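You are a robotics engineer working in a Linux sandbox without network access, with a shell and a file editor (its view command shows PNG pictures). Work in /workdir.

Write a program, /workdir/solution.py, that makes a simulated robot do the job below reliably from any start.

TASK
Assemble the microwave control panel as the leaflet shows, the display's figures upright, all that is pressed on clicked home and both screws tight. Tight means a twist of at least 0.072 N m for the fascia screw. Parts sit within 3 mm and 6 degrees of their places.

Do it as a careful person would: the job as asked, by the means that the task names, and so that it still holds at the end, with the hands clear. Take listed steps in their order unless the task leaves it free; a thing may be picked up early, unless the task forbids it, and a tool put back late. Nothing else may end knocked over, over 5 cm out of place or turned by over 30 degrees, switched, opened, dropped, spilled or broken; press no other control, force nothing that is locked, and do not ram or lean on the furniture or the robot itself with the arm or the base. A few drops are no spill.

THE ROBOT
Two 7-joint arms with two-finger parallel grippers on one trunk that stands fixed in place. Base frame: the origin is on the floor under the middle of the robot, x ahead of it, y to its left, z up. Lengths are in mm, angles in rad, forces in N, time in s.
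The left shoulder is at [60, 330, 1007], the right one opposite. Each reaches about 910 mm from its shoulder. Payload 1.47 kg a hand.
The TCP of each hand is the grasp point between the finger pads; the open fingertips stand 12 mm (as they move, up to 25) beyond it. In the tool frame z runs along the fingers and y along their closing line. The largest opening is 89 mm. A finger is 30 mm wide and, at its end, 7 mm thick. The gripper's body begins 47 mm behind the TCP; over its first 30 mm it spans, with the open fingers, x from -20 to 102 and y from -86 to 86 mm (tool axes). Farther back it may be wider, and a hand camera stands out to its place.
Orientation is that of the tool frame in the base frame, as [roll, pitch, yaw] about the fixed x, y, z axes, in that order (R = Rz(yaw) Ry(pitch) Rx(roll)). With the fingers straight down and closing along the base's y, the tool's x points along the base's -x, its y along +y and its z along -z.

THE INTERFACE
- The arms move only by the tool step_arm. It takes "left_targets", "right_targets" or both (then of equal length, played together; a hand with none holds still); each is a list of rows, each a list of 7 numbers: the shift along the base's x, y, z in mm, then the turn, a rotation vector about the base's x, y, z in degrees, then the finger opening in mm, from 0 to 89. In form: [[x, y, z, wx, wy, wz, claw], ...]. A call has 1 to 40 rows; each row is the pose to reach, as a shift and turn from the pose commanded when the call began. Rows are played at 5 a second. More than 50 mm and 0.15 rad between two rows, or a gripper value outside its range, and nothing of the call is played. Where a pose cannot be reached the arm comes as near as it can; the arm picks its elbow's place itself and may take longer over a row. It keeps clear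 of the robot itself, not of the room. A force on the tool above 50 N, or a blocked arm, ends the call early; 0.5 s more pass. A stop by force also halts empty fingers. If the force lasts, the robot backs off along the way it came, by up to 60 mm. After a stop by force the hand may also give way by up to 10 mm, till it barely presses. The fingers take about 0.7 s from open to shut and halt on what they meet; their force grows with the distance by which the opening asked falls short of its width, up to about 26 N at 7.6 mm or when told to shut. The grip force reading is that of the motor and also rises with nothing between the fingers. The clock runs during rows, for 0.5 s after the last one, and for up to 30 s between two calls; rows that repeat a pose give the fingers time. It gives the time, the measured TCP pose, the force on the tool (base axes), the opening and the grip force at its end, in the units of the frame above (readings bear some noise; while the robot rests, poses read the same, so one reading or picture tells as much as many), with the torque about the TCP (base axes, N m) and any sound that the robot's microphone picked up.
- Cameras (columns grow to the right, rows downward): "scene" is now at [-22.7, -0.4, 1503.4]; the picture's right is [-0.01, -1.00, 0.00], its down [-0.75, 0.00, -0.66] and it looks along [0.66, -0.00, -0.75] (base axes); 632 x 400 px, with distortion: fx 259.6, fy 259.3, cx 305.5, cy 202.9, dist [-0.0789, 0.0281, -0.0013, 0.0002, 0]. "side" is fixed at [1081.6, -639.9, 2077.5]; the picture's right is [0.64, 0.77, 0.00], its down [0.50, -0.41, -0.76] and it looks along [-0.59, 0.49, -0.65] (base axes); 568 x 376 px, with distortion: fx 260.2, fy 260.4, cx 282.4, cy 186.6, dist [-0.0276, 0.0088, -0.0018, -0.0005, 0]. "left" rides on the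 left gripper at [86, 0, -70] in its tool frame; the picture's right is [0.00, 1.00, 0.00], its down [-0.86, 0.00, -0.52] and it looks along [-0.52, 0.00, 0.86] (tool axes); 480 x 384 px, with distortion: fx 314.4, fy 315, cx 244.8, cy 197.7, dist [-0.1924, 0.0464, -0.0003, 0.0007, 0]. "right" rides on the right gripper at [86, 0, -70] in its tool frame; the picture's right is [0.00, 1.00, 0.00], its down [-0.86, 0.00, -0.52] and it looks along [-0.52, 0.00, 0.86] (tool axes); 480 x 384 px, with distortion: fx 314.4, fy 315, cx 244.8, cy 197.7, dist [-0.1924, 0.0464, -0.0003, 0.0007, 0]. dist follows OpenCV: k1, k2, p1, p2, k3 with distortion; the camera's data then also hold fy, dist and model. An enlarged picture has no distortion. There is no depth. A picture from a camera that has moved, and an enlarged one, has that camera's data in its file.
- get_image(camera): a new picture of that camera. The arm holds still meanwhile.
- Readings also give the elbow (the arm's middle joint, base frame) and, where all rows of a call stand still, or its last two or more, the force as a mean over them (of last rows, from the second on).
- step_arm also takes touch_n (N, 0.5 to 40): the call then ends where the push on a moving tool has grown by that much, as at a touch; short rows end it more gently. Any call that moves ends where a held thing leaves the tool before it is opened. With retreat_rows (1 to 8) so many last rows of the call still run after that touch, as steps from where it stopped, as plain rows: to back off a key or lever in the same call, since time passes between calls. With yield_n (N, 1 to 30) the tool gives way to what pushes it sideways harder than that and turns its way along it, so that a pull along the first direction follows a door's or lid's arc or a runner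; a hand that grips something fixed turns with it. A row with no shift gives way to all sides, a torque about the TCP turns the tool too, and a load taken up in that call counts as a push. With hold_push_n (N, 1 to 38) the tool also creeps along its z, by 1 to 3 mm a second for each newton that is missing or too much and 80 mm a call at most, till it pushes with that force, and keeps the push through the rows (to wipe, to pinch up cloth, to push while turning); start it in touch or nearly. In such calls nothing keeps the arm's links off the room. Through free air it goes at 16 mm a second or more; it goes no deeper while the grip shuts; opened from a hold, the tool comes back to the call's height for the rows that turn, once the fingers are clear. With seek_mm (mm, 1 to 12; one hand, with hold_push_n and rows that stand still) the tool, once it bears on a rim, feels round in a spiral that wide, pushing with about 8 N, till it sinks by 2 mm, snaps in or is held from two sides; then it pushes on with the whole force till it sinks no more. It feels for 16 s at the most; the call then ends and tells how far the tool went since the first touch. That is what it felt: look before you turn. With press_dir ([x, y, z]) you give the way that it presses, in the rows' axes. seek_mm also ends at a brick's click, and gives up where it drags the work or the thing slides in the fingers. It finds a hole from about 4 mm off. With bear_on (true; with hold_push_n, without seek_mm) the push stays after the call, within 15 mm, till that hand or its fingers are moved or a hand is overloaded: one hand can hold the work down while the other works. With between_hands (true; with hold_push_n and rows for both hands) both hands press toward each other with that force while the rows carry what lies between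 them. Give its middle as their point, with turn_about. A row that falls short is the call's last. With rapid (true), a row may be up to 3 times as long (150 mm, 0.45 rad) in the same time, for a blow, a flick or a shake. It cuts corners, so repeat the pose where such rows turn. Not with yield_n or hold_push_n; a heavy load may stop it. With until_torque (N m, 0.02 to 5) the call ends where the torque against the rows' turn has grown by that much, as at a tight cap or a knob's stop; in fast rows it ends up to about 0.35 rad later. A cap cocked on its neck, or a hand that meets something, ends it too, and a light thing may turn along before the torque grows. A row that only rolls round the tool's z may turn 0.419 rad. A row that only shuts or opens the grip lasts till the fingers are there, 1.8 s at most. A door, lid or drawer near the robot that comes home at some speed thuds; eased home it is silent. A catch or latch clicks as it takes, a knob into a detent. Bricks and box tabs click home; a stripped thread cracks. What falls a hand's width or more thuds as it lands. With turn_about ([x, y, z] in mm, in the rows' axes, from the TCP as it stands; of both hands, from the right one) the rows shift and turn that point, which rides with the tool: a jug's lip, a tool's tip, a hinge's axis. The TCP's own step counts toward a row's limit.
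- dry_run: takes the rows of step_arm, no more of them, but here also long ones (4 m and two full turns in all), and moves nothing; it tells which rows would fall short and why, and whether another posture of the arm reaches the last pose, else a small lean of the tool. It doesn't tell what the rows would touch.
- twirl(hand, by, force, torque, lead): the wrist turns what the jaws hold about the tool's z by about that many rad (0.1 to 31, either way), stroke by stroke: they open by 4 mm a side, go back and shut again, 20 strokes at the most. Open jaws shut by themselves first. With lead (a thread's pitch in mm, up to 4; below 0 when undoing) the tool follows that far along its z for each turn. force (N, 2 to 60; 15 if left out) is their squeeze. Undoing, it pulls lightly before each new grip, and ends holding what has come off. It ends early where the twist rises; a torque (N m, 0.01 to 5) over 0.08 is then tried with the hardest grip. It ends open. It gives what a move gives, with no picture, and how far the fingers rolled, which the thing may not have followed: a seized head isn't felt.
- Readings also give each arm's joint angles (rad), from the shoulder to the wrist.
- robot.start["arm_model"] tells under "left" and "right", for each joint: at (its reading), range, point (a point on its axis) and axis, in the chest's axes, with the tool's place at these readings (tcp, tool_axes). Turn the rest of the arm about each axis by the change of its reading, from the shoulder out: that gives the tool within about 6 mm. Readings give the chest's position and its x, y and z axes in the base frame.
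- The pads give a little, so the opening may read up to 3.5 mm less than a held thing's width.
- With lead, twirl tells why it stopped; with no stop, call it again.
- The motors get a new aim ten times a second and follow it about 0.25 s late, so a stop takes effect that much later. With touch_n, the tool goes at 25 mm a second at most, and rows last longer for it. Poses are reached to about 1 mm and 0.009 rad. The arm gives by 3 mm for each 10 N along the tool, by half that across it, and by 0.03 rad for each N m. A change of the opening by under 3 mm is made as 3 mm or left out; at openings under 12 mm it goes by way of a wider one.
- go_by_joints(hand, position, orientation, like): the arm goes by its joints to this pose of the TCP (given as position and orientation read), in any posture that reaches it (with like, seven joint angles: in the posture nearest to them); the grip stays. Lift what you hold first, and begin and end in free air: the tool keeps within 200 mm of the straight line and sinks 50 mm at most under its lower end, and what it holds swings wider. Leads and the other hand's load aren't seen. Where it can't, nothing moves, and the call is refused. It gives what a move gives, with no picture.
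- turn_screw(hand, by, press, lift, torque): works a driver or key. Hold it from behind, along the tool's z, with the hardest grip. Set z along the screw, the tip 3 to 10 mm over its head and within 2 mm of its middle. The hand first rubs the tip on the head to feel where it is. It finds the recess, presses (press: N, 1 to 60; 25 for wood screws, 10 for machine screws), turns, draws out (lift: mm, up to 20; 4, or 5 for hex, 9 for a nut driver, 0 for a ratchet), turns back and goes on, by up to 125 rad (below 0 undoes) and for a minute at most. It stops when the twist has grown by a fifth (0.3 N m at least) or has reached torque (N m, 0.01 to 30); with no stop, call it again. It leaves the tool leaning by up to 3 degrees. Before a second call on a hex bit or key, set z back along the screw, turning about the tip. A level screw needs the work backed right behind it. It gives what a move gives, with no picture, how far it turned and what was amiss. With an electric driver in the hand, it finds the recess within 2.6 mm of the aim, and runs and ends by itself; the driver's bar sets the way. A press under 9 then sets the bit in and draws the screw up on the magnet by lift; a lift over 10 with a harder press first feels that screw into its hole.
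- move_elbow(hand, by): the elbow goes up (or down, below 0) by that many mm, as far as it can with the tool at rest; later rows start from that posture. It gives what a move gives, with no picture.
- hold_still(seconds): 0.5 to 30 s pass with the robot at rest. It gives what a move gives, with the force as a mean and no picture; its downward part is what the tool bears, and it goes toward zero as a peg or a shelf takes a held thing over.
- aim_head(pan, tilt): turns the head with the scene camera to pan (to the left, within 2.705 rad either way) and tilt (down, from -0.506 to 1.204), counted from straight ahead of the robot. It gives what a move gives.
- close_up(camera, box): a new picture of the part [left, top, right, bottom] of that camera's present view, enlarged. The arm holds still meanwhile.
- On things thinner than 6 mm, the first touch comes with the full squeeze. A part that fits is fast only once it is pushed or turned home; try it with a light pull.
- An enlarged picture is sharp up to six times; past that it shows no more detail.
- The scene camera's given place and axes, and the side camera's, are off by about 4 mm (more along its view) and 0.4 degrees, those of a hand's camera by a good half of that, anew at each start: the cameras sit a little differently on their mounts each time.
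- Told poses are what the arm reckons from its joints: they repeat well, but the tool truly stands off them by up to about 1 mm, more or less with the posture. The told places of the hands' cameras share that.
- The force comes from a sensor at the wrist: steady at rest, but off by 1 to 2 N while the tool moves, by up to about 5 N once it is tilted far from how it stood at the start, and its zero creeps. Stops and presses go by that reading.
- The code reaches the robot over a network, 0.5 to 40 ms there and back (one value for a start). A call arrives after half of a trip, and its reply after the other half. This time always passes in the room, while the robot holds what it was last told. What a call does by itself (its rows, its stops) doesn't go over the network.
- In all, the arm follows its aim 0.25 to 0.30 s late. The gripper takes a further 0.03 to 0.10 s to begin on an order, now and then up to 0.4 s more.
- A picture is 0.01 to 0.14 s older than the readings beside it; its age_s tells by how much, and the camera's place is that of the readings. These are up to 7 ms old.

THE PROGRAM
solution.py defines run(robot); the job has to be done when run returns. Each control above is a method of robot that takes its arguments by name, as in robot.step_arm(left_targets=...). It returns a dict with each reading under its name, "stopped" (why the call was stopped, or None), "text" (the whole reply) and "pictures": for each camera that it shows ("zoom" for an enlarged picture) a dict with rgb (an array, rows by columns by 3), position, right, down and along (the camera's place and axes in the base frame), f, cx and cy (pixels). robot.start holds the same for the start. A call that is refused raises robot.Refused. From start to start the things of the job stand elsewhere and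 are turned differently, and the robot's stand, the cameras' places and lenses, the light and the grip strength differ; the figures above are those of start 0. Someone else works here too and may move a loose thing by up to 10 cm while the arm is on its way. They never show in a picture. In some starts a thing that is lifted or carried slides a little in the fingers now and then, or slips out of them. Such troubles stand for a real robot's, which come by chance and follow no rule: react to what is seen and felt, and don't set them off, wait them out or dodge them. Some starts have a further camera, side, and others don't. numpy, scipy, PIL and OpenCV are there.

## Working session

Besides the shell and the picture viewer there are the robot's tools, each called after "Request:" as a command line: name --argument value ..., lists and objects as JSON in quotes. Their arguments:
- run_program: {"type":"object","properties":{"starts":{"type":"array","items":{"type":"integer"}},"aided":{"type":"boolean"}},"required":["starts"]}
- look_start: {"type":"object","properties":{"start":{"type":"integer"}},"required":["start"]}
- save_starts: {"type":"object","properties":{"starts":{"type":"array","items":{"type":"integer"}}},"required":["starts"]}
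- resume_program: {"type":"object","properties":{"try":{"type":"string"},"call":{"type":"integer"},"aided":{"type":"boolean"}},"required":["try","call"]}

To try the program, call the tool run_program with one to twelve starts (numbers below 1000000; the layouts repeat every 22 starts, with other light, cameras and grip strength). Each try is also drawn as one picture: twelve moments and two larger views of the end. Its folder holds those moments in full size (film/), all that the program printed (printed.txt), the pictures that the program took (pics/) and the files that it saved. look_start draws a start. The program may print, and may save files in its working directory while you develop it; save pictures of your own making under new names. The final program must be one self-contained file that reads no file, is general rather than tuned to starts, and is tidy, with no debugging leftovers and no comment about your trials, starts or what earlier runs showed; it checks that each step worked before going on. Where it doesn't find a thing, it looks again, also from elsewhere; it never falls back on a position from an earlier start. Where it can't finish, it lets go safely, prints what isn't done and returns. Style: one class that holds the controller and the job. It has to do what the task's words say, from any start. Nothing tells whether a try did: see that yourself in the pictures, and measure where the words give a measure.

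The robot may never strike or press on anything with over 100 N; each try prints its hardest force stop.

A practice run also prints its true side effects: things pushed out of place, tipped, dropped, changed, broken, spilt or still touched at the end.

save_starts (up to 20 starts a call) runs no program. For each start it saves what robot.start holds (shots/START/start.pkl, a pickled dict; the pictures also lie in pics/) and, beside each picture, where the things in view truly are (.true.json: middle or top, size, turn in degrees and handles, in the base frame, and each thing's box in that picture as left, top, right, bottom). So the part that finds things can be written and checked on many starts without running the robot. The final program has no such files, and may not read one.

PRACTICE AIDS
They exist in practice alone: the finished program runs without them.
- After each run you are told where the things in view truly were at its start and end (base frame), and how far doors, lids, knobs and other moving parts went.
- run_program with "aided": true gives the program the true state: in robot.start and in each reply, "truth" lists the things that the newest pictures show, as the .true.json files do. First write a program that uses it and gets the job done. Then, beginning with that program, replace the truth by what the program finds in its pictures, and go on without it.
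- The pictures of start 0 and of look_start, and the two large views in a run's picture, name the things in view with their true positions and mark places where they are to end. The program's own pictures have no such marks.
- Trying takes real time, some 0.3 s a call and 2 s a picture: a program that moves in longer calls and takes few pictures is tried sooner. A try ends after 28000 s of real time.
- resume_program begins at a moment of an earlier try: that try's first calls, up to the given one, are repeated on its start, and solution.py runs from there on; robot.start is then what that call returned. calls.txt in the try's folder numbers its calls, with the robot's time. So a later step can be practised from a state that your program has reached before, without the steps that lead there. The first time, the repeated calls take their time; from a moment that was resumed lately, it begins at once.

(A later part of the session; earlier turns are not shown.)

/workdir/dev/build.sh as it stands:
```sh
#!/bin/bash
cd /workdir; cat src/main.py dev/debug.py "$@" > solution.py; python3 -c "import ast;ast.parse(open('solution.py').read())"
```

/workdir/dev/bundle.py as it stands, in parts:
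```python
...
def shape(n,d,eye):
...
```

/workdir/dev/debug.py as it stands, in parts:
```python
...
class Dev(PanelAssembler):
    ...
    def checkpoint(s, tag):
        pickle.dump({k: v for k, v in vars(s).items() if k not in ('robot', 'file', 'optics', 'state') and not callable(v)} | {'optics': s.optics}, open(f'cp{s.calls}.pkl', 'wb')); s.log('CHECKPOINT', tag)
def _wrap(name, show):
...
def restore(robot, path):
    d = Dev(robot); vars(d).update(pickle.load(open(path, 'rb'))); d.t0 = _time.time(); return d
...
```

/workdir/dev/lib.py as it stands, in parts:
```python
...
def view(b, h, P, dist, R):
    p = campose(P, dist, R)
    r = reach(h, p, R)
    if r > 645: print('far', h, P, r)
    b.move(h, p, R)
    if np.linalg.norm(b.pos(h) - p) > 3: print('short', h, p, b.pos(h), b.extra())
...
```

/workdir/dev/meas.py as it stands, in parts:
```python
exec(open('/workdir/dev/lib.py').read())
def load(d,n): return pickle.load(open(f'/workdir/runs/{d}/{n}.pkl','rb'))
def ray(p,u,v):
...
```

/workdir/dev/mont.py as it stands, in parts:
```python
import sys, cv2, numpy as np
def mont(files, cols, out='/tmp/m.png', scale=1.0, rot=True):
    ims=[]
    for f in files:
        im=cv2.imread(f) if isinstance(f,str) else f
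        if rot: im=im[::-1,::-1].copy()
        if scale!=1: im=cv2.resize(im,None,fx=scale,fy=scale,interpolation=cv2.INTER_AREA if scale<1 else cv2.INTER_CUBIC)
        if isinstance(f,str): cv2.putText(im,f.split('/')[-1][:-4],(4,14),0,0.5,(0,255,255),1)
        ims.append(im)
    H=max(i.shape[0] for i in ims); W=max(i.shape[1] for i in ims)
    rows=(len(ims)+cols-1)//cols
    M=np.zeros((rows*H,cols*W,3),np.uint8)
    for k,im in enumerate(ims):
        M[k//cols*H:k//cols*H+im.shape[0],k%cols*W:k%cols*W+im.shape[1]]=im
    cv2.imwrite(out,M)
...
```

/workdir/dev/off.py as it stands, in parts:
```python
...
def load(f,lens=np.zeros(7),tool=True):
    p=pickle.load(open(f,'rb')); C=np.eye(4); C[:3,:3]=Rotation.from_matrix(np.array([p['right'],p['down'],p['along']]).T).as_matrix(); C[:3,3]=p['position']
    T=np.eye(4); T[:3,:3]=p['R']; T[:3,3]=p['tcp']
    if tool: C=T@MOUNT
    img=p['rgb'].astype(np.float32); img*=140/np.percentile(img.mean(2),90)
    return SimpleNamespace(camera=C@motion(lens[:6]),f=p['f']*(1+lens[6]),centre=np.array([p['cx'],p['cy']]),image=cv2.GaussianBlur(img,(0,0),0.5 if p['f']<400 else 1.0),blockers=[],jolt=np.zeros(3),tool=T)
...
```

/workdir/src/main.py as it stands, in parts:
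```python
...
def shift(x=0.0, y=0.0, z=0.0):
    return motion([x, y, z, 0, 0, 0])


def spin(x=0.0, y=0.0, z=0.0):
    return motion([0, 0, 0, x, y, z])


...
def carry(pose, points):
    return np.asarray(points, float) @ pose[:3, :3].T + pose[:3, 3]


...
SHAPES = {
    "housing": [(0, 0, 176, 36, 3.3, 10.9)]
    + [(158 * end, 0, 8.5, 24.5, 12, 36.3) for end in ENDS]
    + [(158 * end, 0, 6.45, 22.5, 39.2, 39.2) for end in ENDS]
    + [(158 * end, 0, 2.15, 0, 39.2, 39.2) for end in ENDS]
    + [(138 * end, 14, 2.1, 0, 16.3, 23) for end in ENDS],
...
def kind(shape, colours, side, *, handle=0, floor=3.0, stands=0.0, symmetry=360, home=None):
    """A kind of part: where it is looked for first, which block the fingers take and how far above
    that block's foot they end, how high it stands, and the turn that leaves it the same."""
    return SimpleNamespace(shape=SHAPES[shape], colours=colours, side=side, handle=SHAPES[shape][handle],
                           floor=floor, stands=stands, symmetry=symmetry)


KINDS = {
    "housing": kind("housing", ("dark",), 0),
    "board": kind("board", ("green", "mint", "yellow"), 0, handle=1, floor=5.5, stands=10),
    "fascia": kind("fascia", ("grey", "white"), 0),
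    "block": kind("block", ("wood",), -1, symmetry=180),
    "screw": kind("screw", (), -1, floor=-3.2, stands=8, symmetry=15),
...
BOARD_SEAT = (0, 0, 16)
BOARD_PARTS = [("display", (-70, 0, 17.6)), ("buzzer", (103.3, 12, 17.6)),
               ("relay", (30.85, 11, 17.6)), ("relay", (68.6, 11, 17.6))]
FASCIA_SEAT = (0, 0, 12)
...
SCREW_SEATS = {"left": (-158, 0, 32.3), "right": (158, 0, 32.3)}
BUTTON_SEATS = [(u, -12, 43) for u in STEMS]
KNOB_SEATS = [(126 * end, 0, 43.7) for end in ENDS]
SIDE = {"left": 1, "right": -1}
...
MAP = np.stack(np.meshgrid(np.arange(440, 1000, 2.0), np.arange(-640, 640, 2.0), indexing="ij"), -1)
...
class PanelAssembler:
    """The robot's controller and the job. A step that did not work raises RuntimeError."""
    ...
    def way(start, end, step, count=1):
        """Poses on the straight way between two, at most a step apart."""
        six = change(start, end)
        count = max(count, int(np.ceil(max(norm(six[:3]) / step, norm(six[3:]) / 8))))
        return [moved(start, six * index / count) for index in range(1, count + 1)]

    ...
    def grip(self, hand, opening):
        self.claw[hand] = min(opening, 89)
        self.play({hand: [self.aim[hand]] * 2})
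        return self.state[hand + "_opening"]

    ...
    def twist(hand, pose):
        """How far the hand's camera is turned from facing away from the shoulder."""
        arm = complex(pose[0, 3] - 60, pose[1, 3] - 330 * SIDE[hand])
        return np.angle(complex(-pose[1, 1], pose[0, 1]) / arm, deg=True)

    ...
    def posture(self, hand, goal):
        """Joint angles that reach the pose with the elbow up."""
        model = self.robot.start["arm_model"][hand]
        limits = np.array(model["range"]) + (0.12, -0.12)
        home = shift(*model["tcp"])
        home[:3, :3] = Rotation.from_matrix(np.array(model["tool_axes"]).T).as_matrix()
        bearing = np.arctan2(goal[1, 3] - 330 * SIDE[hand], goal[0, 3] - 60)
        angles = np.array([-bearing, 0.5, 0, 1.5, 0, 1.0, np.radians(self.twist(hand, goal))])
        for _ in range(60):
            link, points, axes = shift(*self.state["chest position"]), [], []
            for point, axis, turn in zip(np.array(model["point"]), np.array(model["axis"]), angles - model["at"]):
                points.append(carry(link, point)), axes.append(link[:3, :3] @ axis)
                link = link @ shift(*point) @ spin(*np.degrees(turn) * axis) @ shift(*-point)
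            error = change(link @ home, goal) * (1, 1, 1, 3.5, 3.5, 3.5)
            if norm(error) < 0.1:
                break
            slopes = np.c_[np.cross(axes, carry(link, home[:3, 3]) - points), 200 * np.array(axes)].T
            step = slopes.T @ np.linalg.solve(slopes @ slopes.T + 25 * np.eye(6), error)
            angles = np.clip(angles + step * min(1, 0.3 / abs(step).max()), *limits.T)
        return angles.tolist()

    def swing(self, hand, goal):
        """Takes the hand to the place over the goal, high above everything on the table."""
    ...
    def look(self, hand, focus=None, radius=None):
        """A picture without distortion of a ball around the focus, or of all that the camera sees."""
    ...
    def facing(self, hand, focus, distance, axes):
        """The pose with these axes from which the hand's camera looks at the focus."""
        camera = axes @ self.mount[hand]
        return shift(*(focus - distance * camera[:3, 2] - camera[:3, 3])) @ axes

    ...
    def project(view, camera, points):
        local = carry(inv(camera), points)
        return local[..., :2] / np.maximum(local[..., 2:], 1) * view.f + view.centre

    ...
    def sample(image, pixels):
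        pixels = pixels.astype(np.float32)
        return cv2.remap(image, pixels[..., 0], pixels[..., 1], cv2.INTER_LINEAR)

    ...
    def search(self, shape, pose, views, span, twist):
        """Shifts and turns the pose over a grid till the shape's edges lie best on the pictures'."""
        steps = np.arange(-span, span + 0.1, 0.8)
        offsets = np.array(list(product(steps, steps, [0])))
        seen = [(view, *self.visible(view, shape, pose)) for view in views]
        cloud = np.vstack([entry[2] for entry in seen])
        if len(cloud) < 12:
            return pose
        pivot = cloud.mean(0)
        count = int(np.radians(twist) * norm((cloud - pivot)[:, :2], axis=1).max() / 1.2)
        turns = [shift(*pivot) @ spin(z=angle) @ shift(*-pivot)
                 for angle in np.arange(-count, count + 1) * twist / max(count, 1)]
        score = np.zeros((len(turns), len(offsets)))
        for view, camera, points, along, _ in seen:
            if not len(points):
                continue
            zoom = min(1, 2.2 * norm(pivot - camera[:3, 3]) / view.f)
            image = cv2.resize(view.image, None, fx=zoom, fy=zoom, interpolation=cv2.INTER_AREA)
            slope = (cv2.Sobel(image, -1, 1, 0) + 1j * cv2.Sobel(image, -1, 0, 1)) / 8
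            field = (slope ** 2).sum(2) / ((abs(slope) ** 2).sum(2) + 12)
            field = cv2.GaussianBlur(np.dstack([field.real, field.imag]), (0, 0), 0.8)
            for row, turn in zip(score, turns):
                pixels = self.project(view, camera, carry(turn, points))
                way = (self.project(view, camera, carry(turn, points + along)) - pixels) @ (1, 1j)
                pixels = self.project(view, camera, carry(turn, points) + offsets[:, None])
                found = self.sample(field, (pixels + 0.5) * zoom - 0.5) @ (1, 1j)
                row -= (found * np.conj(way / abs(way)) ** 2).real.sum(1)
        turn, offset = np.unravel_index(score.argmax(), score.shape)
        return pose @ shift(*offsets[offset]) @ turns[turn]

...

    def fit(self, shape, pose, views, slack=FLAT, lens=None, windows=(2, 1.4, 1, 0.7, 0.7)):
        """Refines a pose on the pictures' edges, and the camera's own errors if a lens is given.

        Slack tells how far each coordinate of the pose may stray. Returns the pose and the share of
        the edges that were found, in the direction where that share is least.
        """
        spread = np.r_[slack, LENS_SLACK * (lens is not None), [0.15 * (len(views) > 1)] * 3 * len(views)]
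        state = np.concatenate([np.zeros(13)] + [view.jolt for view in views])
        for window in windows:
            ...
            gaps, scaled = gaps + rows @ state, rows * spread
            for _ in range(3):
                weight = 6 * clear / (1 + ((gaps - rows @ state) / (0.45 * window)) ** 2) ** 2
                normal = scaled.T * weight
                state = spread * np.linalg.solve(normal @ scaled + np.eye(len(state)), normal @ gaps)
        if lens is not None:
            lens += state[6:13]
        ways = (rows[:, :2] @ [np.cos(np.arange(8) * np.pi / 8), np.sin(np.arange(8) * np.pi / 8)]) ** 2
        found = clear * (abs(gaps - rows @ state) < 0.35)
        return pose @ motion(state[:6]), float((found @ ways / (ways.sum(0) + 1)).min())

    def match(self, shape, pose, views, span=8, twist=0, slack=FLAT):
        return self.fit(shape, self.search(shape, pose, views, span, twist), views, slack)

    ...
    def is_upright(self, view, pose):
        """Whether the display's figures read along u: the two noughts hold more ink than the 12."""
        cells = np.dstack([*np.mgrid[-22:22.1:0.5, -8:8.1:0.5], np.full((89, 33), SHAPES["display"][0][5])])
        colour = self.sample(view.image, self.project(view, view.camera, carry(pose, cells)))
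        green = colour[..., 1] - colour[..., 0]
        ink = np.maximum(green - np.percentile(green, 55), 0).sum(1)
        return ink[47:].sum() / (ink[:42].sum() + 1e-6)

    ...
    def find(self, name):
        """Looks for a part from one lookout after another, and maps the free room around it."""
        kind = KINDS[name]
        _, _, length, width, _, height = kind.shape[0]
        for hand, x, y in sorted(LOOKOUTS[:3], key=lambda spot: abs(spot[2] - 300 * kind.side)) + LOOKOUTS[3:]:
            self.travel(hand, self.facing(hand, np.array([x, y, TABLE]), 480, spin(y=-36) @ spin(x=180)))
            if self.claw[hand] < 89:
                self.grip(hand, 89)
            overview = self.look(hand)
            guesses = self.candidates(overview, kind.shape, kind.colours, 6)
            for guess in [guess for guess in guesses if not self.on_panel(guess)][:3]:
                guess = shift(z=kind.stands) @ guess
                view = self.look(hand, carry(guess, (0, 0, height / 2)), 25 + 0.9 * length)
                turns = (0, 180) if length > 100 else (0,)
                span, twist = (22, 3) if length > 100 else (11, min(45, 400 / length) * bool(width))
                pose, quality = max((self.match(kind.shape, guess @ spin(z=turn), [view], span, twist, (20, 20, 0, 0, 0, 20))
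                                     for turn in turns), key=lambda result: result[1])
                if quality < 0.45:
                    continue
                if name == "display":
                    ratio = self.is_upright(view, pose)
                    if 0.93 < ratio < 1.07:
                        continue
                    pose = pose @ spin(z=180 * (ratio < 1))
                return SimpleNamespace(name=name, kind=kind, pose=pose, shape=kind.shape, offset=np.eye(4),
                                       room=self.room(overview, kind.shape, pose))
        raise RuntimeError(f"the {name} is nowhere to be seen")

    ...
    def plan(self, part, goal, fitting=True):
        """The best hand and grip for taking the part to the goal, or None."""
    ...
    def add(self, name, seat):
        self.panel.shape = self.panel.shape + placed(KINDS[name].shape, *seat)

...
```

```bash
cd /workdir; sed -i 's|angles = np.array(\[-bearing, 0.5, 0, 1.5, 0, 1.0, np.radians(self.twist(hand, goal))\])|angles = np.array([-SIDE[hand] * bearing, 0.5, 0, 1.5, 0, 1.0, SIDE[hand] * np.radians(self.twist(hand, goal))])|' src/main.py; python3 - <<'E'
import sys,pickle,time; sys.path.insert(0,'/workdir/src')
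from main import *
np.set_printoptions(precision=2,suppress=True,linewidth=170)
class R: start=pickle.load(open('/workdir/shots/2/start.pkl','rb'))
A=PanelAssembler(R)
for T in (shift(600,30,900)@spin(x=180),shift(600,-130,900)@spin(25,0)@spin(z=100)@spin(x=180)):
    print(A.twist('right',T),np.array(A.posture('right',T)))
for H in (shift(600,30,740)@spin(z=-90),shift(643,13,740)@spin(z=-72),shift(643,76,740)@spin(z=-103)):
  A.panel=SimpleNamespace(pose=H,shape=SHAPES['housing']); print()
  for name,seat in [('board',BOARD_SEAT)]+BOARD_PARTS+[('fascia',FASCIA_SEAT)]+[('screw',s) for s in SCREW_SEATS.values()]+[('red button',BUTTON_SEATS[i]) for i in (0,1,4)]+[('knob',s) for s in KNOB_SEATS]:
    if name!='fascia':
        K=KINDS[name]; P={0:shift(749,20,750),1:shift(700,330,740),-1:shift(760,-200,740)}[K.side]@spin(z=-90); t=time.time()
        r=A.plan(SimpleNamespace(name=name,kind=K,pose=P,offset=np.eye(4),room=np.full(MAP.shape[:2],20,np.float32)),H@shift(*seat))
        print(name,r and (r.hand,round(r.cost,1),round(r.gap,1),'tilt %.0f'%np.degrees(np.arccos(-r.grip[2,2])),'turn %.0f'%np.degrees(np.arctan2(r.grip[1,1],r.grip[0,1]))),'%.1fs'%(time.time()-t),end='; ')
    A.add(name,seat)
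E
dev/build.sh
```

```text
-33.690067525979785 [ 0.59  0.68  0.    1.26 -0.    1.19  0.59]
78.75633064361918 [ 0.07  0.36  0.16  1.84  0.47  0.9  -1.81]

board ('left', np.float64(3.3), np.float64(2.5), 'tilt 12', 'turn -0') 0.3s; display ('left', np.float64(2.6), np.float64(3.0), 'tilt 0', 'turn -90') 0.2s; buzzer ('left', np.float64(2.0), np.float64(3.0), 'tilt 0', 'turn 15') 1.1s; relay ('left', np.float64(0.6), np.float64(2.3), 'tilt 0', 'turn -0') 0.0s; relay ('left', np.float64(3.0), np.float64(0.9), 'tilt 0', 'turn -0') 0.3s; screw ('right', np.float64(3.3), np.float64(1.6), 'tilt 12', 'turn 45') 1.3s; screw ('right', np.float64(1.0), np.float64(1.6), 'tilt 0', 'turn 15') 0.6s; red button ('right', np.float64(0.2), np.float64(2.5), 'tilt 0', 'turn 30') 0.3s; red button ('right', np.float64(0.8), np.float64(2.8), 'tilt 0', 'turn 75') 0.6s; red button ('right', np.float64(0.1), np.float64(2.5), 'tilt 0', 'turn 30') 0.3s; knob ('left', np.float64(0.3), np.float64(2.8), 'tilt 0', 'turn -0') 0.2s; knob ('left', np.float64(0.1), np.float64(4.4), 'tilt 0', 'turn -45') 0.3s; 
board ('left', np.float64(3.5), np.float64(2.5), 'tilt 12', 'turn -0') 0.2s; display ('left', np.float64(2.3), np.float64(3.0), 'tilt 0', 'turn -90') 0.2s; buzzer ('left', np.float64(9.7), np.float64(0.9), 'tilt 32', 'turn -120') 1.6s; relay ('left', np.float64(0.9), np.float64(2.2), 'tilt 0', 'turn -0') 0.1s; relay ('left', np.float64(3.8), np.float64(0.9), 'tilt 4', 'turn -0') 0.3s; screw ('right', np.float64(1.6), np.float64(1.6), 'tilt 4', 'turn 30') 0.6s; screw ('right', np.float64(0.9), np.float64(1.6), 'tilt 0', 'turn -0') 0.3s; red button ('right', np.float64(0.1), np.float64(4.5), 'tilt 0', 'turn 15') 0.2s; red button ('right', np.float64(1.1), np.float64(2.8), 'tilt 0', 'turn 75') 0.6s; red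 button ('right', np.float64(0.2), np.float64(4.5), 'tilt 0', 'turn -0') 0.1s; knob ('left', np.float64(0.1), np.float64(4.4), 'tilt 0', 'turn -45') 0.2s; knob ('left', np.float64(1.9), np.float64(5.2), 'tilt 12', 'turn -60') 1.0s; 
board ('left', np.float64(2.9), np.float64(2.5), 'tilt 12', 'turn -0') 0.2s; display ('left', np.float64(2.3), np.float64(1.0), 'tilt 0', 'turn -0') 0.1s; buzzer ('left', np.float64(1.8), np.float64(3.0), 'tilt 0', 'turn 15') 0.8s; relay ('left', np.float64(0.3), np.float64(2.2), 'tilt 0', 'turn -0') 0.0s; relay ('left', np.float64(2.7), np.float64(0.9), 'tilt 0', 'turn -0') 0.2s; screw ('right', np.float64(7.0), np.float64(1.6), 'tilt 32', 'turn 60') 1.7s; screw ('right', np.float64(1.0), np.float64(1.6), 'tilt 0', 'turn 45') 0.6s; red button ('right', np.float64(0.7), np.float64(2.9), 'tilt 4', 'turn 45') 0.4s; red button ('right', np.float64(0.5), np.float64(2.8), 'tilt 0', 'turn 75') 0.2s; red button ('right', np.float64(0.1), np.float64(3.0), 'tilt 0', 'turn 45') 0.3s; knob ('left', np.float64(0.0), np.float64(2.8), 'tilt 0', 'turn -0') 0.2s; knob ('left', np.float64(0.4), np.float64(4.4), 'tilt 0', 'turn -45') 0.3s; 
```

Request:
run_program --starts '[2]' --aided true

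```text
start 2: the program crashed; ended at 276 s after 73 calls; force stops 0; side effects: none; picture: runs/028_start2/film.png
truly, at the start (base frame, mm): panel housing middle [600.0, 32.0, 759.0], turned -97.0 degrees; panel circuit board middle [718.0, 21.0, 768.0], turned -87.0 degrees; panel fascia middle [824.0, -54.0, 755.0], turned -93.0 degrees; display module middle [612.0, 343.0, 751.0], turned -100.0 degrees; plug-in relay middle [732.0, 205.0, 748.0], turned -79.0 degrees; plug-in relay middle [568.0, 387.0, 748.0], turned -124.0 degrees; buzzer middle [678.0, 403.0, 747.0], turned -108.0 degrees; blue panel button middle [549.0, -196.0, 746.0], turned -95.0 degrees; yellow panel button middle [611.0, -200.0, 746.0], turned -116.0 degrees; white panel button middle [664.0, -299.0, 746.0], turned -104.0 degrees; red panel button middle [653.0, -212.0, 746.0], turned -93.0 degrees; green panel button middle [592.0, -274.0, 746.0], turned -109.0 degrees; panel knob middle [676.0, 345.0, 748.0], turned -118.0 degrees; panel knob middle [744.0, 299.0, 748.0], turned -100.0 degrees; fascia screw middle [704.0, -194.0, 757.0], turned -75.0 degrees; fascia screw middle [713.0, -229.0, 757.0], turned -75.0 degrees
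truly, at the end (base frame, mm): panel housing middle [600.0, 32.0, 759.0], turned -97.0 degrees; panel circuit board middle [718.0, 21.0, 768.0], turned -87.0 degrees; panel fascia middle [824.0, -54.0, 755.0], turned -93.0 degrees; display module middle [612.0, 343.0, 751.0], turned -100.0 degrees; plug-in relay middle [732.0, 205.0, 748.0], turned -79.0 degrees; plug-in relay middle [568.0, 387.0, 748.0], turned -124.0 degrees; buzzer middle [678.0, 403.0, 747.0], turned -108.0 degrees; blue panel button middle [549.0, -196.0, 746.0], turned -95.0 degrees; yellow panel button middle [611.0, -200.0, 746.0], turned -116.0 degrees; red panel button middle [653.0, -212.0, 746.0], turned -93.0 degrees; green panel button middle [592.0, -274.0, 746.0], turned -109.0 degrees; panel knob middle [676.0, 345.0, 748.0], turned -118.0 degrees; panel knob middle [744.0, 299.0, 748.0], turned -100.0 degrees; fascia screw middle [704.0, -194.0, 757.0], turned -75.0 degrees; fascia screw middle [713.0, -229.0, 757.0], turned -75.0 degrees; purple screwdriver middle [626.0, -387.0, 755.0], turned 22.0 degrees
Traceback (most recent call last):
  File "solution.py", line 819, in run
    Dev(robot).run()
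    ~~~~~~~~~~~~~~^^
  File "solution.py", line 758, in run
    self.lay("board", BOARD_SEAT)
    ~~~~~~~~^^^^^^^^^^^^^^^^^^^^^
  File "solution.py", line 799, in f
    try: r = getattr(PanelAssembler, name)(s, *a, **k)
             ~~~~~~~~~~~~~~~~~~~~~~~~~~~~~^^^^^^^^^^^^
  File "solution.py", line 720, in lay
    hand = self.fetch(name, seat)
  File "solution.py", line 694, in fetch
    part = self.find_screw() if name == "screw" else self.find(name)
                                                     ~~~~~~~~~^^^^^^
  File "solution.py", line 799, in f
    try: r = getattr(PanelAssembler, name)(s, *a, **k)
             ~~~~~~~~~~~~~~~~~~~~~~~~~~~~~^^^^^^^^^^^^
  File "solution.py", line 532, in find
    raise RuntimeError(f"the {name} is nowhere to be seen")
RuntimeError: the board is nowhere to be seen
```

```bash
cd /workdir; cut -c1-150 runs/028_start2/log.txt | head -24; cat > dev/mm.py <<'E'
import sys,cv2,numpy as np
d=sys.argv[1]; sc=float(sys.argv[2]); ims=[]
for n in sys.argv[3:]:
    im=cv2.imread(f'/workdir/runs/{d}/m{int(n):03d}.jpg' if n.isdigit() else f'/workdir/runs/{d}/{n}')
    im=cv2.resize(im,None,fx=sc,fy=sc,interpolation=cv2.INTER_AREA); cv2.putText(im,n,(4,16),0,0.6,(0,255,255),2); ims.append(im)
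rows=[[]]; W=1450
for im in ims:
    if sum(i.shape[1] for i in rows[-1])+im.shape[1]>W and rows[-1]: rows.append([])
    rows[-1].append(im)
W=max(sum(i.shape[1] for i in r) for r in rows); M=np.zeros((sum(max(i.shape[0] for i in r) for r in rows),W,3),np.uint8); y=0
for r in rows:
    x=0
    for i in r: M[y:y+i.shape[0],x:x+i.shape[1]]=i; x+=i.shape[1]
    y+=max(i.shape[0] for i in r)
cv2.imwrite('/tmp/m.png',M)
E
python3 dev/mm.py 028_start2 1 1 3 4
```

```text
   5    8.8     m001 <genexpr> q=0.37 [601.1 34.1 740.0]@-97.0 d [-0.9 0.1 0.0 0.0 0.0 1.2]
   5    8.8     m002 <genexpr> q=0.31 [601.2 34.2 740.0]@83.0 d [-0.8 0.2 0.0 0.0 0.0 1.2]
   6    8.8     m003 <genexpr> q=0.18 [618.0 198.6 740.0]@-93.9 d [-4.0 -21.4 0.0 0.0 0.0 1.7]
   6    8.8     m004 <genexpr> q=0.20 [621.7 201.1 740.0]@83.1 d [-0.3 -18.9 0.0 0.0 0.0 -1.3]
   7    8.8     m005 <genexpr> q=0.15 [581.0 -133.2 740.0]@-96.9 d [-1.0 18.8 0.0 0.0 0.0 -1.3]
   7    8.8     m006 <genexpr> q=0.23 [580.8 -133.7 740.0]@83.0 d [-1.2 18.3 0.0 0.0 0.0 -1.4]
  12   42.8     m007 <genexpr> q=0.47 [600.6 34.1 740.0]@-96.8 d [0.6 2.1 0.0 0.0 0.0 -1.2]
  12   42.8     m008 <genexpr> q=0.47 [600.6 34.1 740.0]@83.2 d [0.6 2.1 0.0 0.0 0.0 -1.2]
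  12   42.8   find housing [600.6 34.1 740.0]@-96.8
  24   64.9   calibrate right [-0.18 -0.84 -1.1  -0.05  0.11  0.01 -0.17] [600.5 33.5 740.3]@-96.9
  37   84.3   calibrate left [ 1.18  0.12 -3.04 -0.    0.15  0.1  -0.08] [600.2 31.6 741.2]@-97.1
  37   84.3 CHECKPOINT survey () real 84
  40   88.1     m009 <genexpr> q=0.38 [719.1 20.6 750.0]@-86.7 d [-2.9 -13.4 0.0 0.0 0.0 0.8]
  40   88.1     m010 <genexpr> q=0.14 [719.2 18.9 750.0]@93.3 d [-2.8 -15.1 0.0 0.0 0.0 0.9]
  41   88.1     m011 <genexpr> q=0.13 [721.3 -100.5 750.0]@-89.6 d [-8.7 21.5 0.0 0.0 0.0 -2.0]
  41   88.1     m012 <genexpr> q=0.13 [722.3 -100.1 750.0]@89.5 d [-7.7 21.9 0.0 0.0 0.0 -3.0]
  42   88.1     m013 <genexpr> q=0.10 [705.1 190.4 750.0]@-84.6 d [-8.9 0.4 0.0 0.0 0.0 3.0]
  42   88.1     m014 <genexpr> q=0.12 [707.7 191.9 750.0]@94.2 d [-6.3 1.9 0.0 0.0 0.0 1.7]
  46  126.6     m015 <genexpr> q=0.31 [718.7 23.1 750.0]@-86.4 d [-5.3 9.1 0.0 0.0 0.0 1.1]
  46  126.6     m016 <genexpr> q=0.24 [718.7 21.9 750.0]@93.6 d [-5.3 7.9 0.0 0.0 0.0 1.1]
  47  126.6     m017 <genexpr> q=0.12 [706.8 149.9 750.0]@-89.5 d [-9.2 -20.1 0.0 0.0 0.0 -2.0]
  47  126.6     m018 <genexpr> q=0.16 [709.6 153.1 750.0]@94.1 d [-6.4 -16.9 0.0 0.0 0.0 1.6]
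  48  126.6     m019 <genexpr> q=0.07 [719.0 -125.3 750.0]@-90.5 d [-13.0 16.7 0.0 0.0 0.0 -3.0]
  48  126.6     m020 <genexpr> q=0.12 [717.0 -142.0 750.0]@91.4 d [-15.0 -0.0 0.0 0.0 0.0 -1.1]
```

View /tmp/m.png

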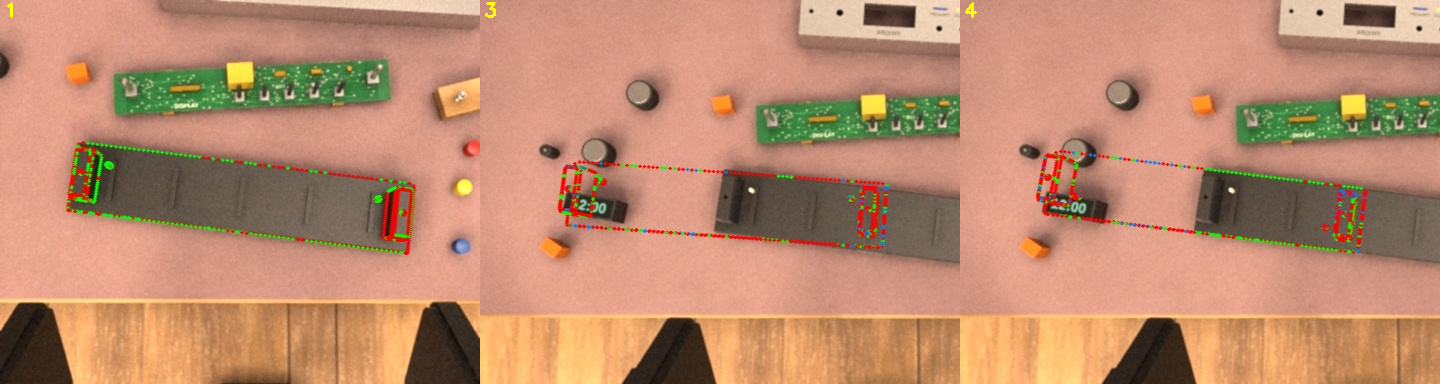

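```bash
cd /workdir; python3 - <<'E'
s=open('src/main.py').read()
def rep(a,b,n=1):
    global s
    assert s.count(a)>=1,a
    s=s.replace(a,b)
rep("""        steps = np.arange(-span, span + 0.1, 0.8)
        offsets = np.array(list(product(steps, steps, [0])))""","""        step = max(0.75, span / 10)
        steps = np.arange(-round(span / step), round(span / step) + 1) * step
        offsets = np.array(list(product(steps, steps, [0])))""")
rep("axis=1).max() / 1.2)","axis=1).max() / (1.5 * step))")
rep("""            zoom = min(1, 2.2 * norm(pivot - camera[:3, 3]) / view.f)""","""            points, along = points[::1 + len(cloud) // 500], along[::1 + len(cloud) // 500]
            zoom = min(1, 1.7 / step * norm(points.mean(0) - camera[:3, 3]) / view.f)""")
rep("""                pixels = self.project(view, camera, carry(turn, points) + offsets[:, None])
                found = self.sample(field, (pixels + 0.5) * zoom - 0.5) @ (1, 1j)
                row -= (found * np.conj(way / abs(way)) ** 2).real.sum(1)
""","""                way = (way / abs(way)) ** 2
                pixels = self.project(view, camera, (carry(turn, points) + offsets[:, None]).reshape(-1, 3))
                found = self.sample(field, (pixels.reshape(len(offsets), -1, 2) + 0.5) * zoom - 0.5)
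                row -= found[..., 0] @ way.real + found[..., 1] @ way.imag
""")
a=s.index("                view = self.look(hand, carry(guess"); b=s.index("                if quality < 0.45:")
s=s[:a]+'''                if length > 100:
                    views = [self.look(hand, carry(guess, (u * length, 0, height)), 62) for u in (-0.8, 0, 0.8)]
                    pose, quality = max((self.match(kind.shape, guess @ spin(z=turn), views, 22, 3, (20, 20, 4, 0, 0, 20))
                                         for turn in (0, 180)), key=lambda result: result[1])
                    pose[2, 3] = guess[2, 3]
                else:
                    views = [self.look(hand, carry(guess, (0, 0, height / 2)), 25 + 0.9 * length)]
                    pose, quality = self.match(kind.shape, guess, views, 11, min(45, 400 / length) * bool(width),
                                               (20, 20, 0, 0, 0, 20))
'''+s[b:]
rep("self.is_upright(view, pose)","self.is_upright(views[0], pose)")
rep("windows=(2, 1.4, 1, 0.7, 0.7)","windows=(2.5, 1.6, 1, 0.7, 0.7)")
rep("found = clear * (abs(gaps - rows @ state) < 0.35)","found = clear * (abs(gaps - rows @ state) < 0.45)")
open('src/main.py','w').write(s)
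E
dev/build.sh
```

```text
(no output)
```

Request:
run_program --starts '[2]' --aided true

```text
start 2: the program crashed; ended at 122 s after 92 calls; force stops 0; side effects: cp board is still touched; picture: runs/029_start2/film.png
truly, at the start (base frame, mm): panel housing middle [600.0, 32.0, 759.0], turned -97.0 degrees; panel circuit board middle [718.0, 21.0, 768.0], turned -87.0 degrees; panel fascia middle [824.0, -54.0, 755.0], turned -93.0 degrees; display module middle [612.0, 343.0, 751.0], turned -100.0 degrees; plug-in relay middle [732.0, 205.0, 748.0], turned -79.0 degrees; plug-in relay middle [568.0, 387.0, 748.0], turned -124.0 degrees; buzzer middle [678.0, 403.0, 747.0], turned -108.0 degrees; blue panel button middle [549.0, -196.0, 746.0], turned -95.0 degrees; yellow panel button middle [611.0, -200.0, 746.0], turned -116.0 degrees; white panel button middle [664.0, -299.0, 746.0], turned -104.0 degrees; red panel button middle [653.0, -212.0, 746.0], turned -93.0 degrees; green panel button middle [592.0, -274.0, 746.0], turned -109.0 degrees; panel knob middle [676.0, 345.0, 748.0], turned -118.0 degrees; panel knob middle [744.0, 299.0, 748.0], turned -100.0 degrees; fascia screw middle [704.0, -194.0, 757.0], turned -75.0 degrees; fascia screw middle [713.0, -229.0, 757.0], turned -75.0 degrees
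truly, at the end (base frame, mm): panel housing middle [600.0, 32.0, 759.0], turned -97.0 degrees; panel circuit board middle [600.0, 31.0, 812.0], turned -97.0 degrees; panel fascia middle [824.0, -54.0, 755.0], turned -93.0 degrees; display module middle [612.0, 343.0, 751.0], turned -100.0 degrees; plug-in relay middle [732.0, 205.0, 748.0], turned -79.0 degrees; plug-in relay middle [568.0, 387.0, 748.0], turned -124.0 degrees; buzzer middle [678.0, 403.0, 747.0], turned -108.0 degrees; blue panel button middle [549.0, -196.0, 746.0], turned -95.0 degrees; yellow panel button middle [611.0, -200.0, 746.0], turned -116.0 degrees; red panel button middle [653.0, -212.0, 746.0], turned -93.0 degrees; green panel button middle [592.0, -274.0, 746.0], turned -109.0 degrees; panel knob middle [676.0, 345.0, 748.0], turned -118.0 degrees; panel knob middle [744.0, 299.0, 748.0], turned -100.0 degrees; fascia screw middle [704.0, -194.0, 757.0], turned -75.0 degrees; fascia screw middle [713.0, -229.0, 757.0], turned -75.0 degrees; board rest middle [718.0, 21.0, 745.0], turned -87.0 degrees
Traceback (most recent call last):
  File "solution.py", line 826, in run
    Dev(robot).run()
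    ~~~~~~~~~~~~~~^^
  File "solution.py", line 765, in run
    self.lay("board", BOARD_SEAT)
    ~~~~~~~~^^^^^^^^^^^^^^^^^^^^^
  File "solution.py", line 806, in f
    try: r = getattr(PanelAssembler, name)(s, *a, **k)
             ~~~~~~~~~~~~~~~~~~~~~~~~~~~~~^^^^^^^^^^^^
  File "solution.py", line 734, in lay
    raise RuntimeError(f"the {name} does not go into its seat")
RuntimeError: the board does not go into its seat
```

```bash
cd /workdir; cut -c1-150 runs/029_start2/log.txt | head -32; python3 dev/mm.py 029_start2 0.75 5 6 7 8
```

```text
   7    8.8     m001 <genexpr> q=0.81 [600.6 34.3 738.2]@-97.0 d [-1.4 -1.7 -1.8 0.0 0.0 1.2]
   7    8.8     m002 <genexpr> q=0.74 [600.7 34.3 738.2]@83.0 d [-1.3 -1.7 -1.8 0.0 0.0 1.2]
   7    8.8   find housing [600.6 34.3 740.0]@-97.0
  20   28.3   calibrate right [-0.3  -0.78 -0.52 -0.02  0.12  0.08 -0.25] [600.6 33.5 739.9]@-96.9
  33   47.0   calibrate left [ 0.97  0.06 -2.98 -0.04  0.16  0.18 -0.23] [600.2 31.7 741.4]@-97.2
  33   47.0 CHECKPOINT survey () real 33
  38   50.4     m003 <genexpr> q=0.73 [717.6 20.8 751.6]@-86.7 d [-4.4 -5.2 1.6 0.0 0.0 0.8]
  38   50.4     m004 <genexpr> q=0.23 [718.2 12.6 751.3]@93.3 d [-3.8 -13.4 1.3 0.0 0.0 0.9]
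  38   50.4   find board [717.6 20.8 750.0]@-86.7
  38   50.4   plan left cost 2.3 gap 1.8 tilt 4 grip [-11.2 6.6 32.8]@90.0 twist 27/21
  43   59.4     m005 locate q=0.64 [717.7 21.2 752.3]@-86.8 d [0.1 0.4 2.3 0.0 0.0 -0.1]
  45   63.3   grip 26.0 28.4
  46   63.3     m006 measure_held q=0.64 [717.5 21.2 752.3]@-86.7 d [-0.1 0.0 0.1 -0.3 0.2 0.2]
  52   70.3     m007 locate q=0.69 [600.5 31.4 741.8]@-97.2 d [0.3 -0.3 0.4 0.0 0.0 -0.0]
  53   70.3     m008 measure_held q=0.64 [600.6 31.5 805.6]@-97.2 d [0.1 -0.0 -0.1 -0.1 0.0 -0.0]
  55   75.1   lower 7.5 err [-0.1 0.8 7.5 -0.0 -0.2 0.0] F [-0.5 0.1 -1.1]
  61   82.4     m009 locate q=0.70 [600.6 31.3 741.9]@-97.2 d [0.2 -0.0 0.1 0.0 0.0 0.0]
  62   82.4     m010 measure_held q=0.64 [600.6 31.7 806.9]@-97.3 d [0.0 0.0 0.0 0.0 -0.0 -0.0]
  64   87.1   lower 7.6 err [0.5 0.5 7.6 0.2 -0.1 -0.2] F [-0.2 0.2 -0.2]
  70   94.2     m011 locate q=0.64 [600.7 31.0 742.1]@-97.3 d [0.0 -0.4 0.1 0.0 0.0 -0.1]
  71   94.2     m012 measure_held q=0.63 [600.3 31.6 805.4]@-97.4 d [0.0 0.0 0.0 -0.0 -0.1 -0.0]
  73   98.6   lower 8.2 err [0.2 0.6 8.2 -0.1 -0.1 0.0] F [-0.3 0.8 0.6]
  79  105.0     m013 locate q=0.67 [600.2 31.0 741.8]@-97.2 d [-0.5 0.0 -0.2 0.0 0.0 0.1]
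  80  105.0     m014 measure_held q=0.62 [600.7 30.4 805.2]@-97.3 d [-0.0 -0.0 -0.0 -0.0 -0.1 -0.0]
  82  109.6   lower 9.1 err [0.4 -0.3 9.1 -0.3 -0.3 -0.3] F [-0.3 -0.2 0.6]
  88  116.2     m015 locate q=0.69 [600.4 31.2 742.0]@-97.3 d [0.2 0.1 0.2 0.0 0.0 -0.0]
  89  116.2     m016 measure_held q=0.61 [600.1 31.5 805.3]@-97.5 d [0.0 -0.0 0.0 -0.0 -0.1 -0.1]
  91  120.6   lower 9.0 err [0.2 -0.5 9.0 -0.3 -0.1 -0.2] F [-0.7 0.0 0.6]
  92  121.6   FAIL lay RuntimeError('the board does not go into its seat')
```

View /tmp/m.png

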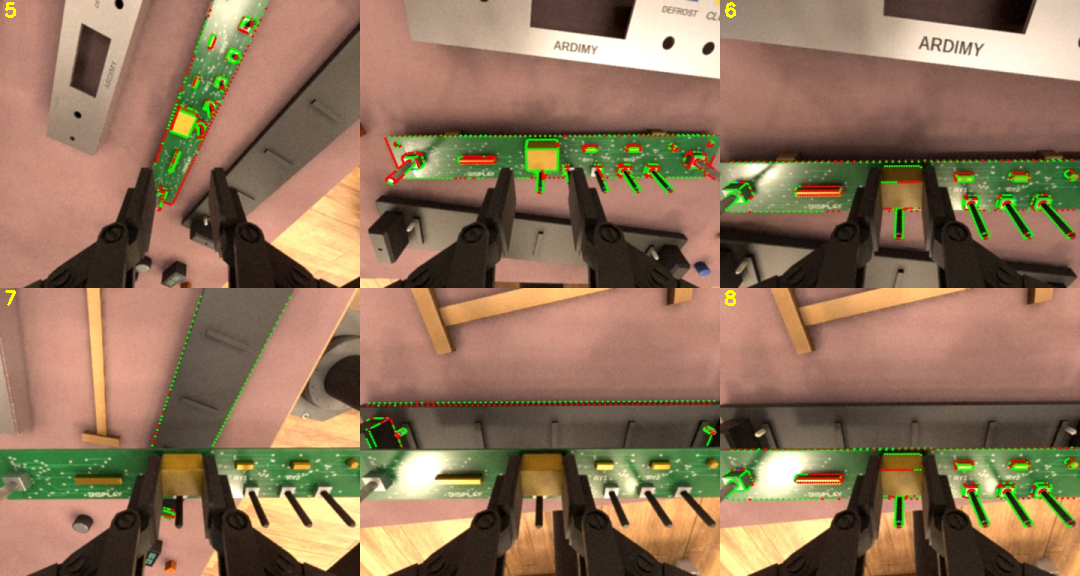

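```bash
cd /workdir; head -14 runs/010_start2/printed.txt | cut -c1-200; cat dev/e7.py | head -32; grep -n "touch\|^[0-9][0-9] " runs/011_start2/printed.txt | cut -c1-150 | tail -8
```

```text
board reach 619.7111659974139 510.56239869354226 goal z 787.0020168949437
[ 0.38 -0.05  0.    0.03  0.03  0.07]
down [725.6  32.5 782.9] F [0.0, -0.7, 0.3] T [0.11, 0.01, 0.03] op 31.5 0.1 
grip [725.7  32.5 783.1] F [-0.4, -0.1, 0.7] T [0.02, -0.03, 0.0] op 26.0 28.1 
up [724.6  32.9 843.3] F [-0.6, 0.0, -1.5] T [0.01, -0.1, 0.01] op 26.0 28.2 
[-0.06 -0.26 -1.   -0.14  0.04 -0.03]
touch [610.3  42.2 788.8] F [-0.8, -0.4, 0.6] T [0.23, -0.11, 0.06] op 26.0 27.9 ["stopped in row 11 (left hand): the force on the tool changed by as much as was asked; the commanded pose now lies on 
    788.8 [-0.8, 0.0, 2.7] 
    788.7 [-2.2, 0.5, 6.8] 
    788.7 [-1.0, 0.7, 4.1] 
display reach 482.60739718321474 525.9847835011756 goal z 784.86
[ 0.06  0.26  0.46  0.06 -0.18 -0.09]
down [613.7 343.3 769.1] F [-0.4, -0.5, -0.3] T [0.07, -0.07, 0.0] op 66.5 0.0 
grip [613.6 343.  769.4] F [-0.5, -0.2, 0.2] T [0.02, -0.05, 0.0] op 55.9 27.8 
def run(robot):
    b = B(robot); h = 'left'
    H, hy = np.array([600.83, 32.08, 741.5]), -97.11
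    def carry(name, P, yaw, tip, op, tilt, Q, qy, gap):
        p, R = tool(P, yaw, tip, op, tilt); q, S = tool(Q, qy, tip, op, tilt)
        print(name, 'reach', reach(h, p + [0, 0, 60], R), reach(h, q + [0, 0, 60], S), 'goal z', q[2])
        joints(b, h, p + [0, 0, 70], R); b.grip(h, op + gap); b.move(h, p + [0, 0, 25], R); print(fine(b, h, p + [0, 0, 25], R))
        b.by(h, [0, 0, -25], v=5, touch_n=4); brief(b, h, 'down')
        b.grip(h, 0); brief(b, h, 'grip')
        b.by(h, [0, 0, 60], v=15); brief(b, h, 'up')
        b.shot(name + '_held', h)
        glide(b, h, q + [0, 0, 60], S); b.move(h, q + [0, 0, 20], S, v=15); print(fine(b, h, q + [0, 0, 20], S))
        b.shot(name + '_hover', h)
        return q
    def press(name, n):
        b.by(h, [0, 0, -22], v=2, touch_n=3); brief(b, h, 'touch')
        for i in range(n):
            b.step(h, [[0, 0, -1, 0, 0, 0, 0]]); print('   ', b.pos(h)[2], b.s[h + '_ft_force'], b.extra() or '')
            if b.s[h + '_ft_force'][2] > 32: break
    joints(b, 'right', campose([600, -100, 765], 380, pose(90, 20, 70)), pose(90, 20, 70))
    B0 = H + [0, 0, 14]
    carry('board', [718.55, 21.13, 751.5], -86.73, [-11.2, 12, 7], 26, 10, B0, hy, 6)
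    b.zoom_at('board_side0', 'right', H + Rz(hy) @ [138, 14, 25], 6)
    press('board', 3)
    b.zoom_at('board_side1', 'right', H + Rz(hy) @ [138, 14, 25], 6)
    b.grip(h, 32); b.by(h, [0, 0, 60])
    b.zoom_at('board_side2', 'right', H + Rz(hy) @ [138, 14, 25], 6)
    for name, P, yaw, tip, op, at in [('display', [613.46, 342.96, 741.5], -99.89, [0, 0, 6], 56, [-70, 0]), ('relay', [568.79, 387.28, 741.5], -123.69, [0, 2, 4], 20, [30.8, 11]),
                                      ('buzzer', [679.31, 401.93, 741.5], -90, [0, 2, 3], 14, [103.2, 12])]:
        carry(name, P, yaw, tip, op, 0 if name != 'buzzer' else 8, B0 + Rz(hy) @ [*at, 1.6], hy, 10)
        press(name, 16)
        b.by(h, [0, 0, -1]); b.grip(h, op + 6); b.by(h, [0, 0, 60]); b.shot(name + '_done', h)
7:38 [611.4   0.  800.9] F [0.0, 0.3, 37.2] T [0.03, 0.07, 0.01] op 0.0 21.6 
8:touch 801.0 [615.   41.1 801.8] F [-0.6, -0.1, 0.6] T [0.02, -0.08, 0.0] op 0.0 22.7 ["stopped in row 7 (left hand): the force on the tool changed b
9:15 [615.7  40.9 801.8] F [-2.0, 0.3, 14.2] T [0.08, 0.09, 0.01] op 0.0 21.7 
10:22 [615.8  40.9 801.8] F [-0.7, 0.3, 20.7] T [0.1, 0.07, -0.02] op 0.0 22.2 
11:26 [615.9  41.  801.7] F [-1.7, 0.5, 25.7] T [0.09, -0.01, -0.02] op 0.0 21.9 
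12:30 [615.9  40.9 801.7] F [0.5, -0.7, 28.3] T [0.08, -0.01, -0.02] op 0.0 22.2 
13:34 [615.9  40.9 801.7] F [-0.4, -0.4, 33.6] T [0.05, -0.04, -0.02] op 0.0 22.2 
14:38 [615.9  40.9 801.7] F [-1.4, 0.5, 37.3] T [0.09, 0.01, -0.02] op 0.0 22.3 
```

```bash
cd /workdir; cat > /tmp/x.py <<'E'
def run(robot):
    d = restore(robot, '/workdir/runs/029_start2/cp33.pkl'); d.aim = {h: d.pose(h) for h in SIDE}; d.claw['left'] = 0
    H = d.panel.pose; ims = []
    for e, axes in ((138, spin(25, 0) @ spin(z=90) @ spin(x=180)), (138, spin(0, -30) @ spin(x=180))):
        P = carry(H, (e, 14, 23)); d.swing('right', d.facing('right', P, 230, axes)); v = d.look('right', P, 14); ims.append(v.image)
    print(robot.start.get('truth'))
    cv2.imwrite('x.png', np.clip(np.hstack(ims)[:, :, ::-1], 0, 255).astype(np.uint8))
    print([t for t in d.truth if 'board' in t['name'] or 'housing' in t['name']])
E
dev/build.sh /tmp/x.py
```

```text
(no output)
```

Request:
resume_program --try "029_start2" --call 55 --aided true

```text
start 2: the program crashed; ended at 75 s after 0 calls; force stops 0; side effects: cp board is still touched; picture: runs/030_start2/film.png
truly, at the start (base frame, mm): panel housing middle [600.0, 32.0, 759.0], turned -97.0 degrees; panel circuit board middle [718.0, 21.0, 768.0], turned -87.0 degrees; panel fascia middle [824.0, -54.0, 755.0], turned -93.0 degrees; display module middle [612.0, 343.0, 751.0], turned -100.0 degrees; plug-in relay middle [732.0, 205.0, 748.0], turned -79.0 degrees; plug-in relay middle [568.0, 387.0, 748.0], turned -124.0 degrees; buzzer middle [678.0, 403.0, 747.0], turned -108.0 degrees; blue panel button middle [549.0, -196.0, 746.0], turned -95.0 degrees; yellow panel button middle [611.0, -200.0, 746.0],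 turned -116.0 degrees; white panel button middle [664.0, -299.0, 746.0], turned -104.0 degrees; red panel button middle [653.0, -212.0, 746.0], turned -93.0 degrees; green panel button middle [592.0, -274.0, 746.0], turned -109.0 degrees; panel knob middle [676.0, 345.0, 748.0], turned -118.0 degrees; panel knob middle [744.0, 299.0, 748.0], turned -100.0 degrees; fascia screw middle [704.0, -194.0, 757.0], turned -75.0 degrees; fascia screw middle [713.0, -229.0, 757.0], turned -75.0 degrees
truly, at the end (base frame, mm): panel housing middle [600.0, 32.0, 759.0], turned -97.0 degrees; panel circuit board middle [600.0, 32.0, 781.0], turned -97.0 degrees; panel fascia middle [824.0, -54.0, 755.0], turned -93.0 degrees; display module middle [612.0, 343.0, 751.0], turned -100.0 degrees; plug-in relay middle [732.0, 205.0, 748.0], turned -79.0 degrees; plug-in relay middle [568.0, 387.0, 748.0], turned -124.0 degrees; buzzer middle [678.0, 403.0, 747.0], turned -108.0 degrees; blue panel button middle [549.0, -196.0, 746.0], turned -95.0 degrees; yellow panel button middle [611.0, -200.0, 746.0], turned -116.0 degrees; red panel button middle [653.0, -212.0, 746.0], turned -93.0 degrees; green panel button middle [592.0, -274.0, 746.0], turned -109.0 degrees; panel knob middle [676.0, 345.0, 748.0], turned -118.0 degrees; panel knob middle [744.0, 299.0, 748.0], turned -100.0 degrees; fascia screw middle [704.0, -194.0, 757.0], turned -75.0 degrees; fascia screw middle [713.0, -229.0, 757.0], turned -75.0 degrees; board rest middle [718.0, 21.0, 745.0], turned -87.0 degrees
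Traceback (most recent call last):
  File "solution.py", line 828, in run
    d = restore(robot, '/workdir/runs/029_start2/cp33.pkl'); d.aim = {h: d.pose(h) for h in SIDE}; d.claw['left'] = 0
  File "solution.py", line 823, in restore
    d = Dev(robot); vars(d).update(pickle.load(open(path, 'rb'))); d.t0 = _time.time(); return d
  File "solution.py", line 781, in __init__
    super().__init__(robot)
    ~~~~~~~~~~~~~~~~^^^^^^^
  File "solution.py", line 147, in __init__
    self.optics = {hand: robot.start["pictures"][hand] for hand in SIDE}
                         ~~~~~~~~~~~~~~~~~~~~~~~^^^^^^
KeyError: 'left'
```

```bash
cd /workdir; python3 - <<'E'
s=open('dev/debug.py').read()
s=s.replace("    d = Dev(robot); vars(d).update(pickle.load(open(path, 'rb')));","    c = pickle.load(open('/workdir/runs/' + path + '.pkl', 'rb')); robot.start['pictures'] = c['optics']; robot.start.setdefault('arm_model', c.get('model') or pickle.load(open('/workdir/shots/2/start.pkl', 'rb'))['arm_model'])\n    d = Dev(robot); vars(d).update(c);")
s=s.replace("| {'optics': s.optics}","| {'model': s.robot.start['arm_model']}").replace("('robot', 'file', 'optics', 'state')","('robot', 'file', 'state')")
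open('dev/debug.py','w').write(s)
E
sed -i "s|/workdir/runs/029_start2/cp33.pkl|029_start2/cp33|; /robot.start.get/d" /tmp/x.py; dev/build.sh /tmp/x.py
```

```text
(no output)
```

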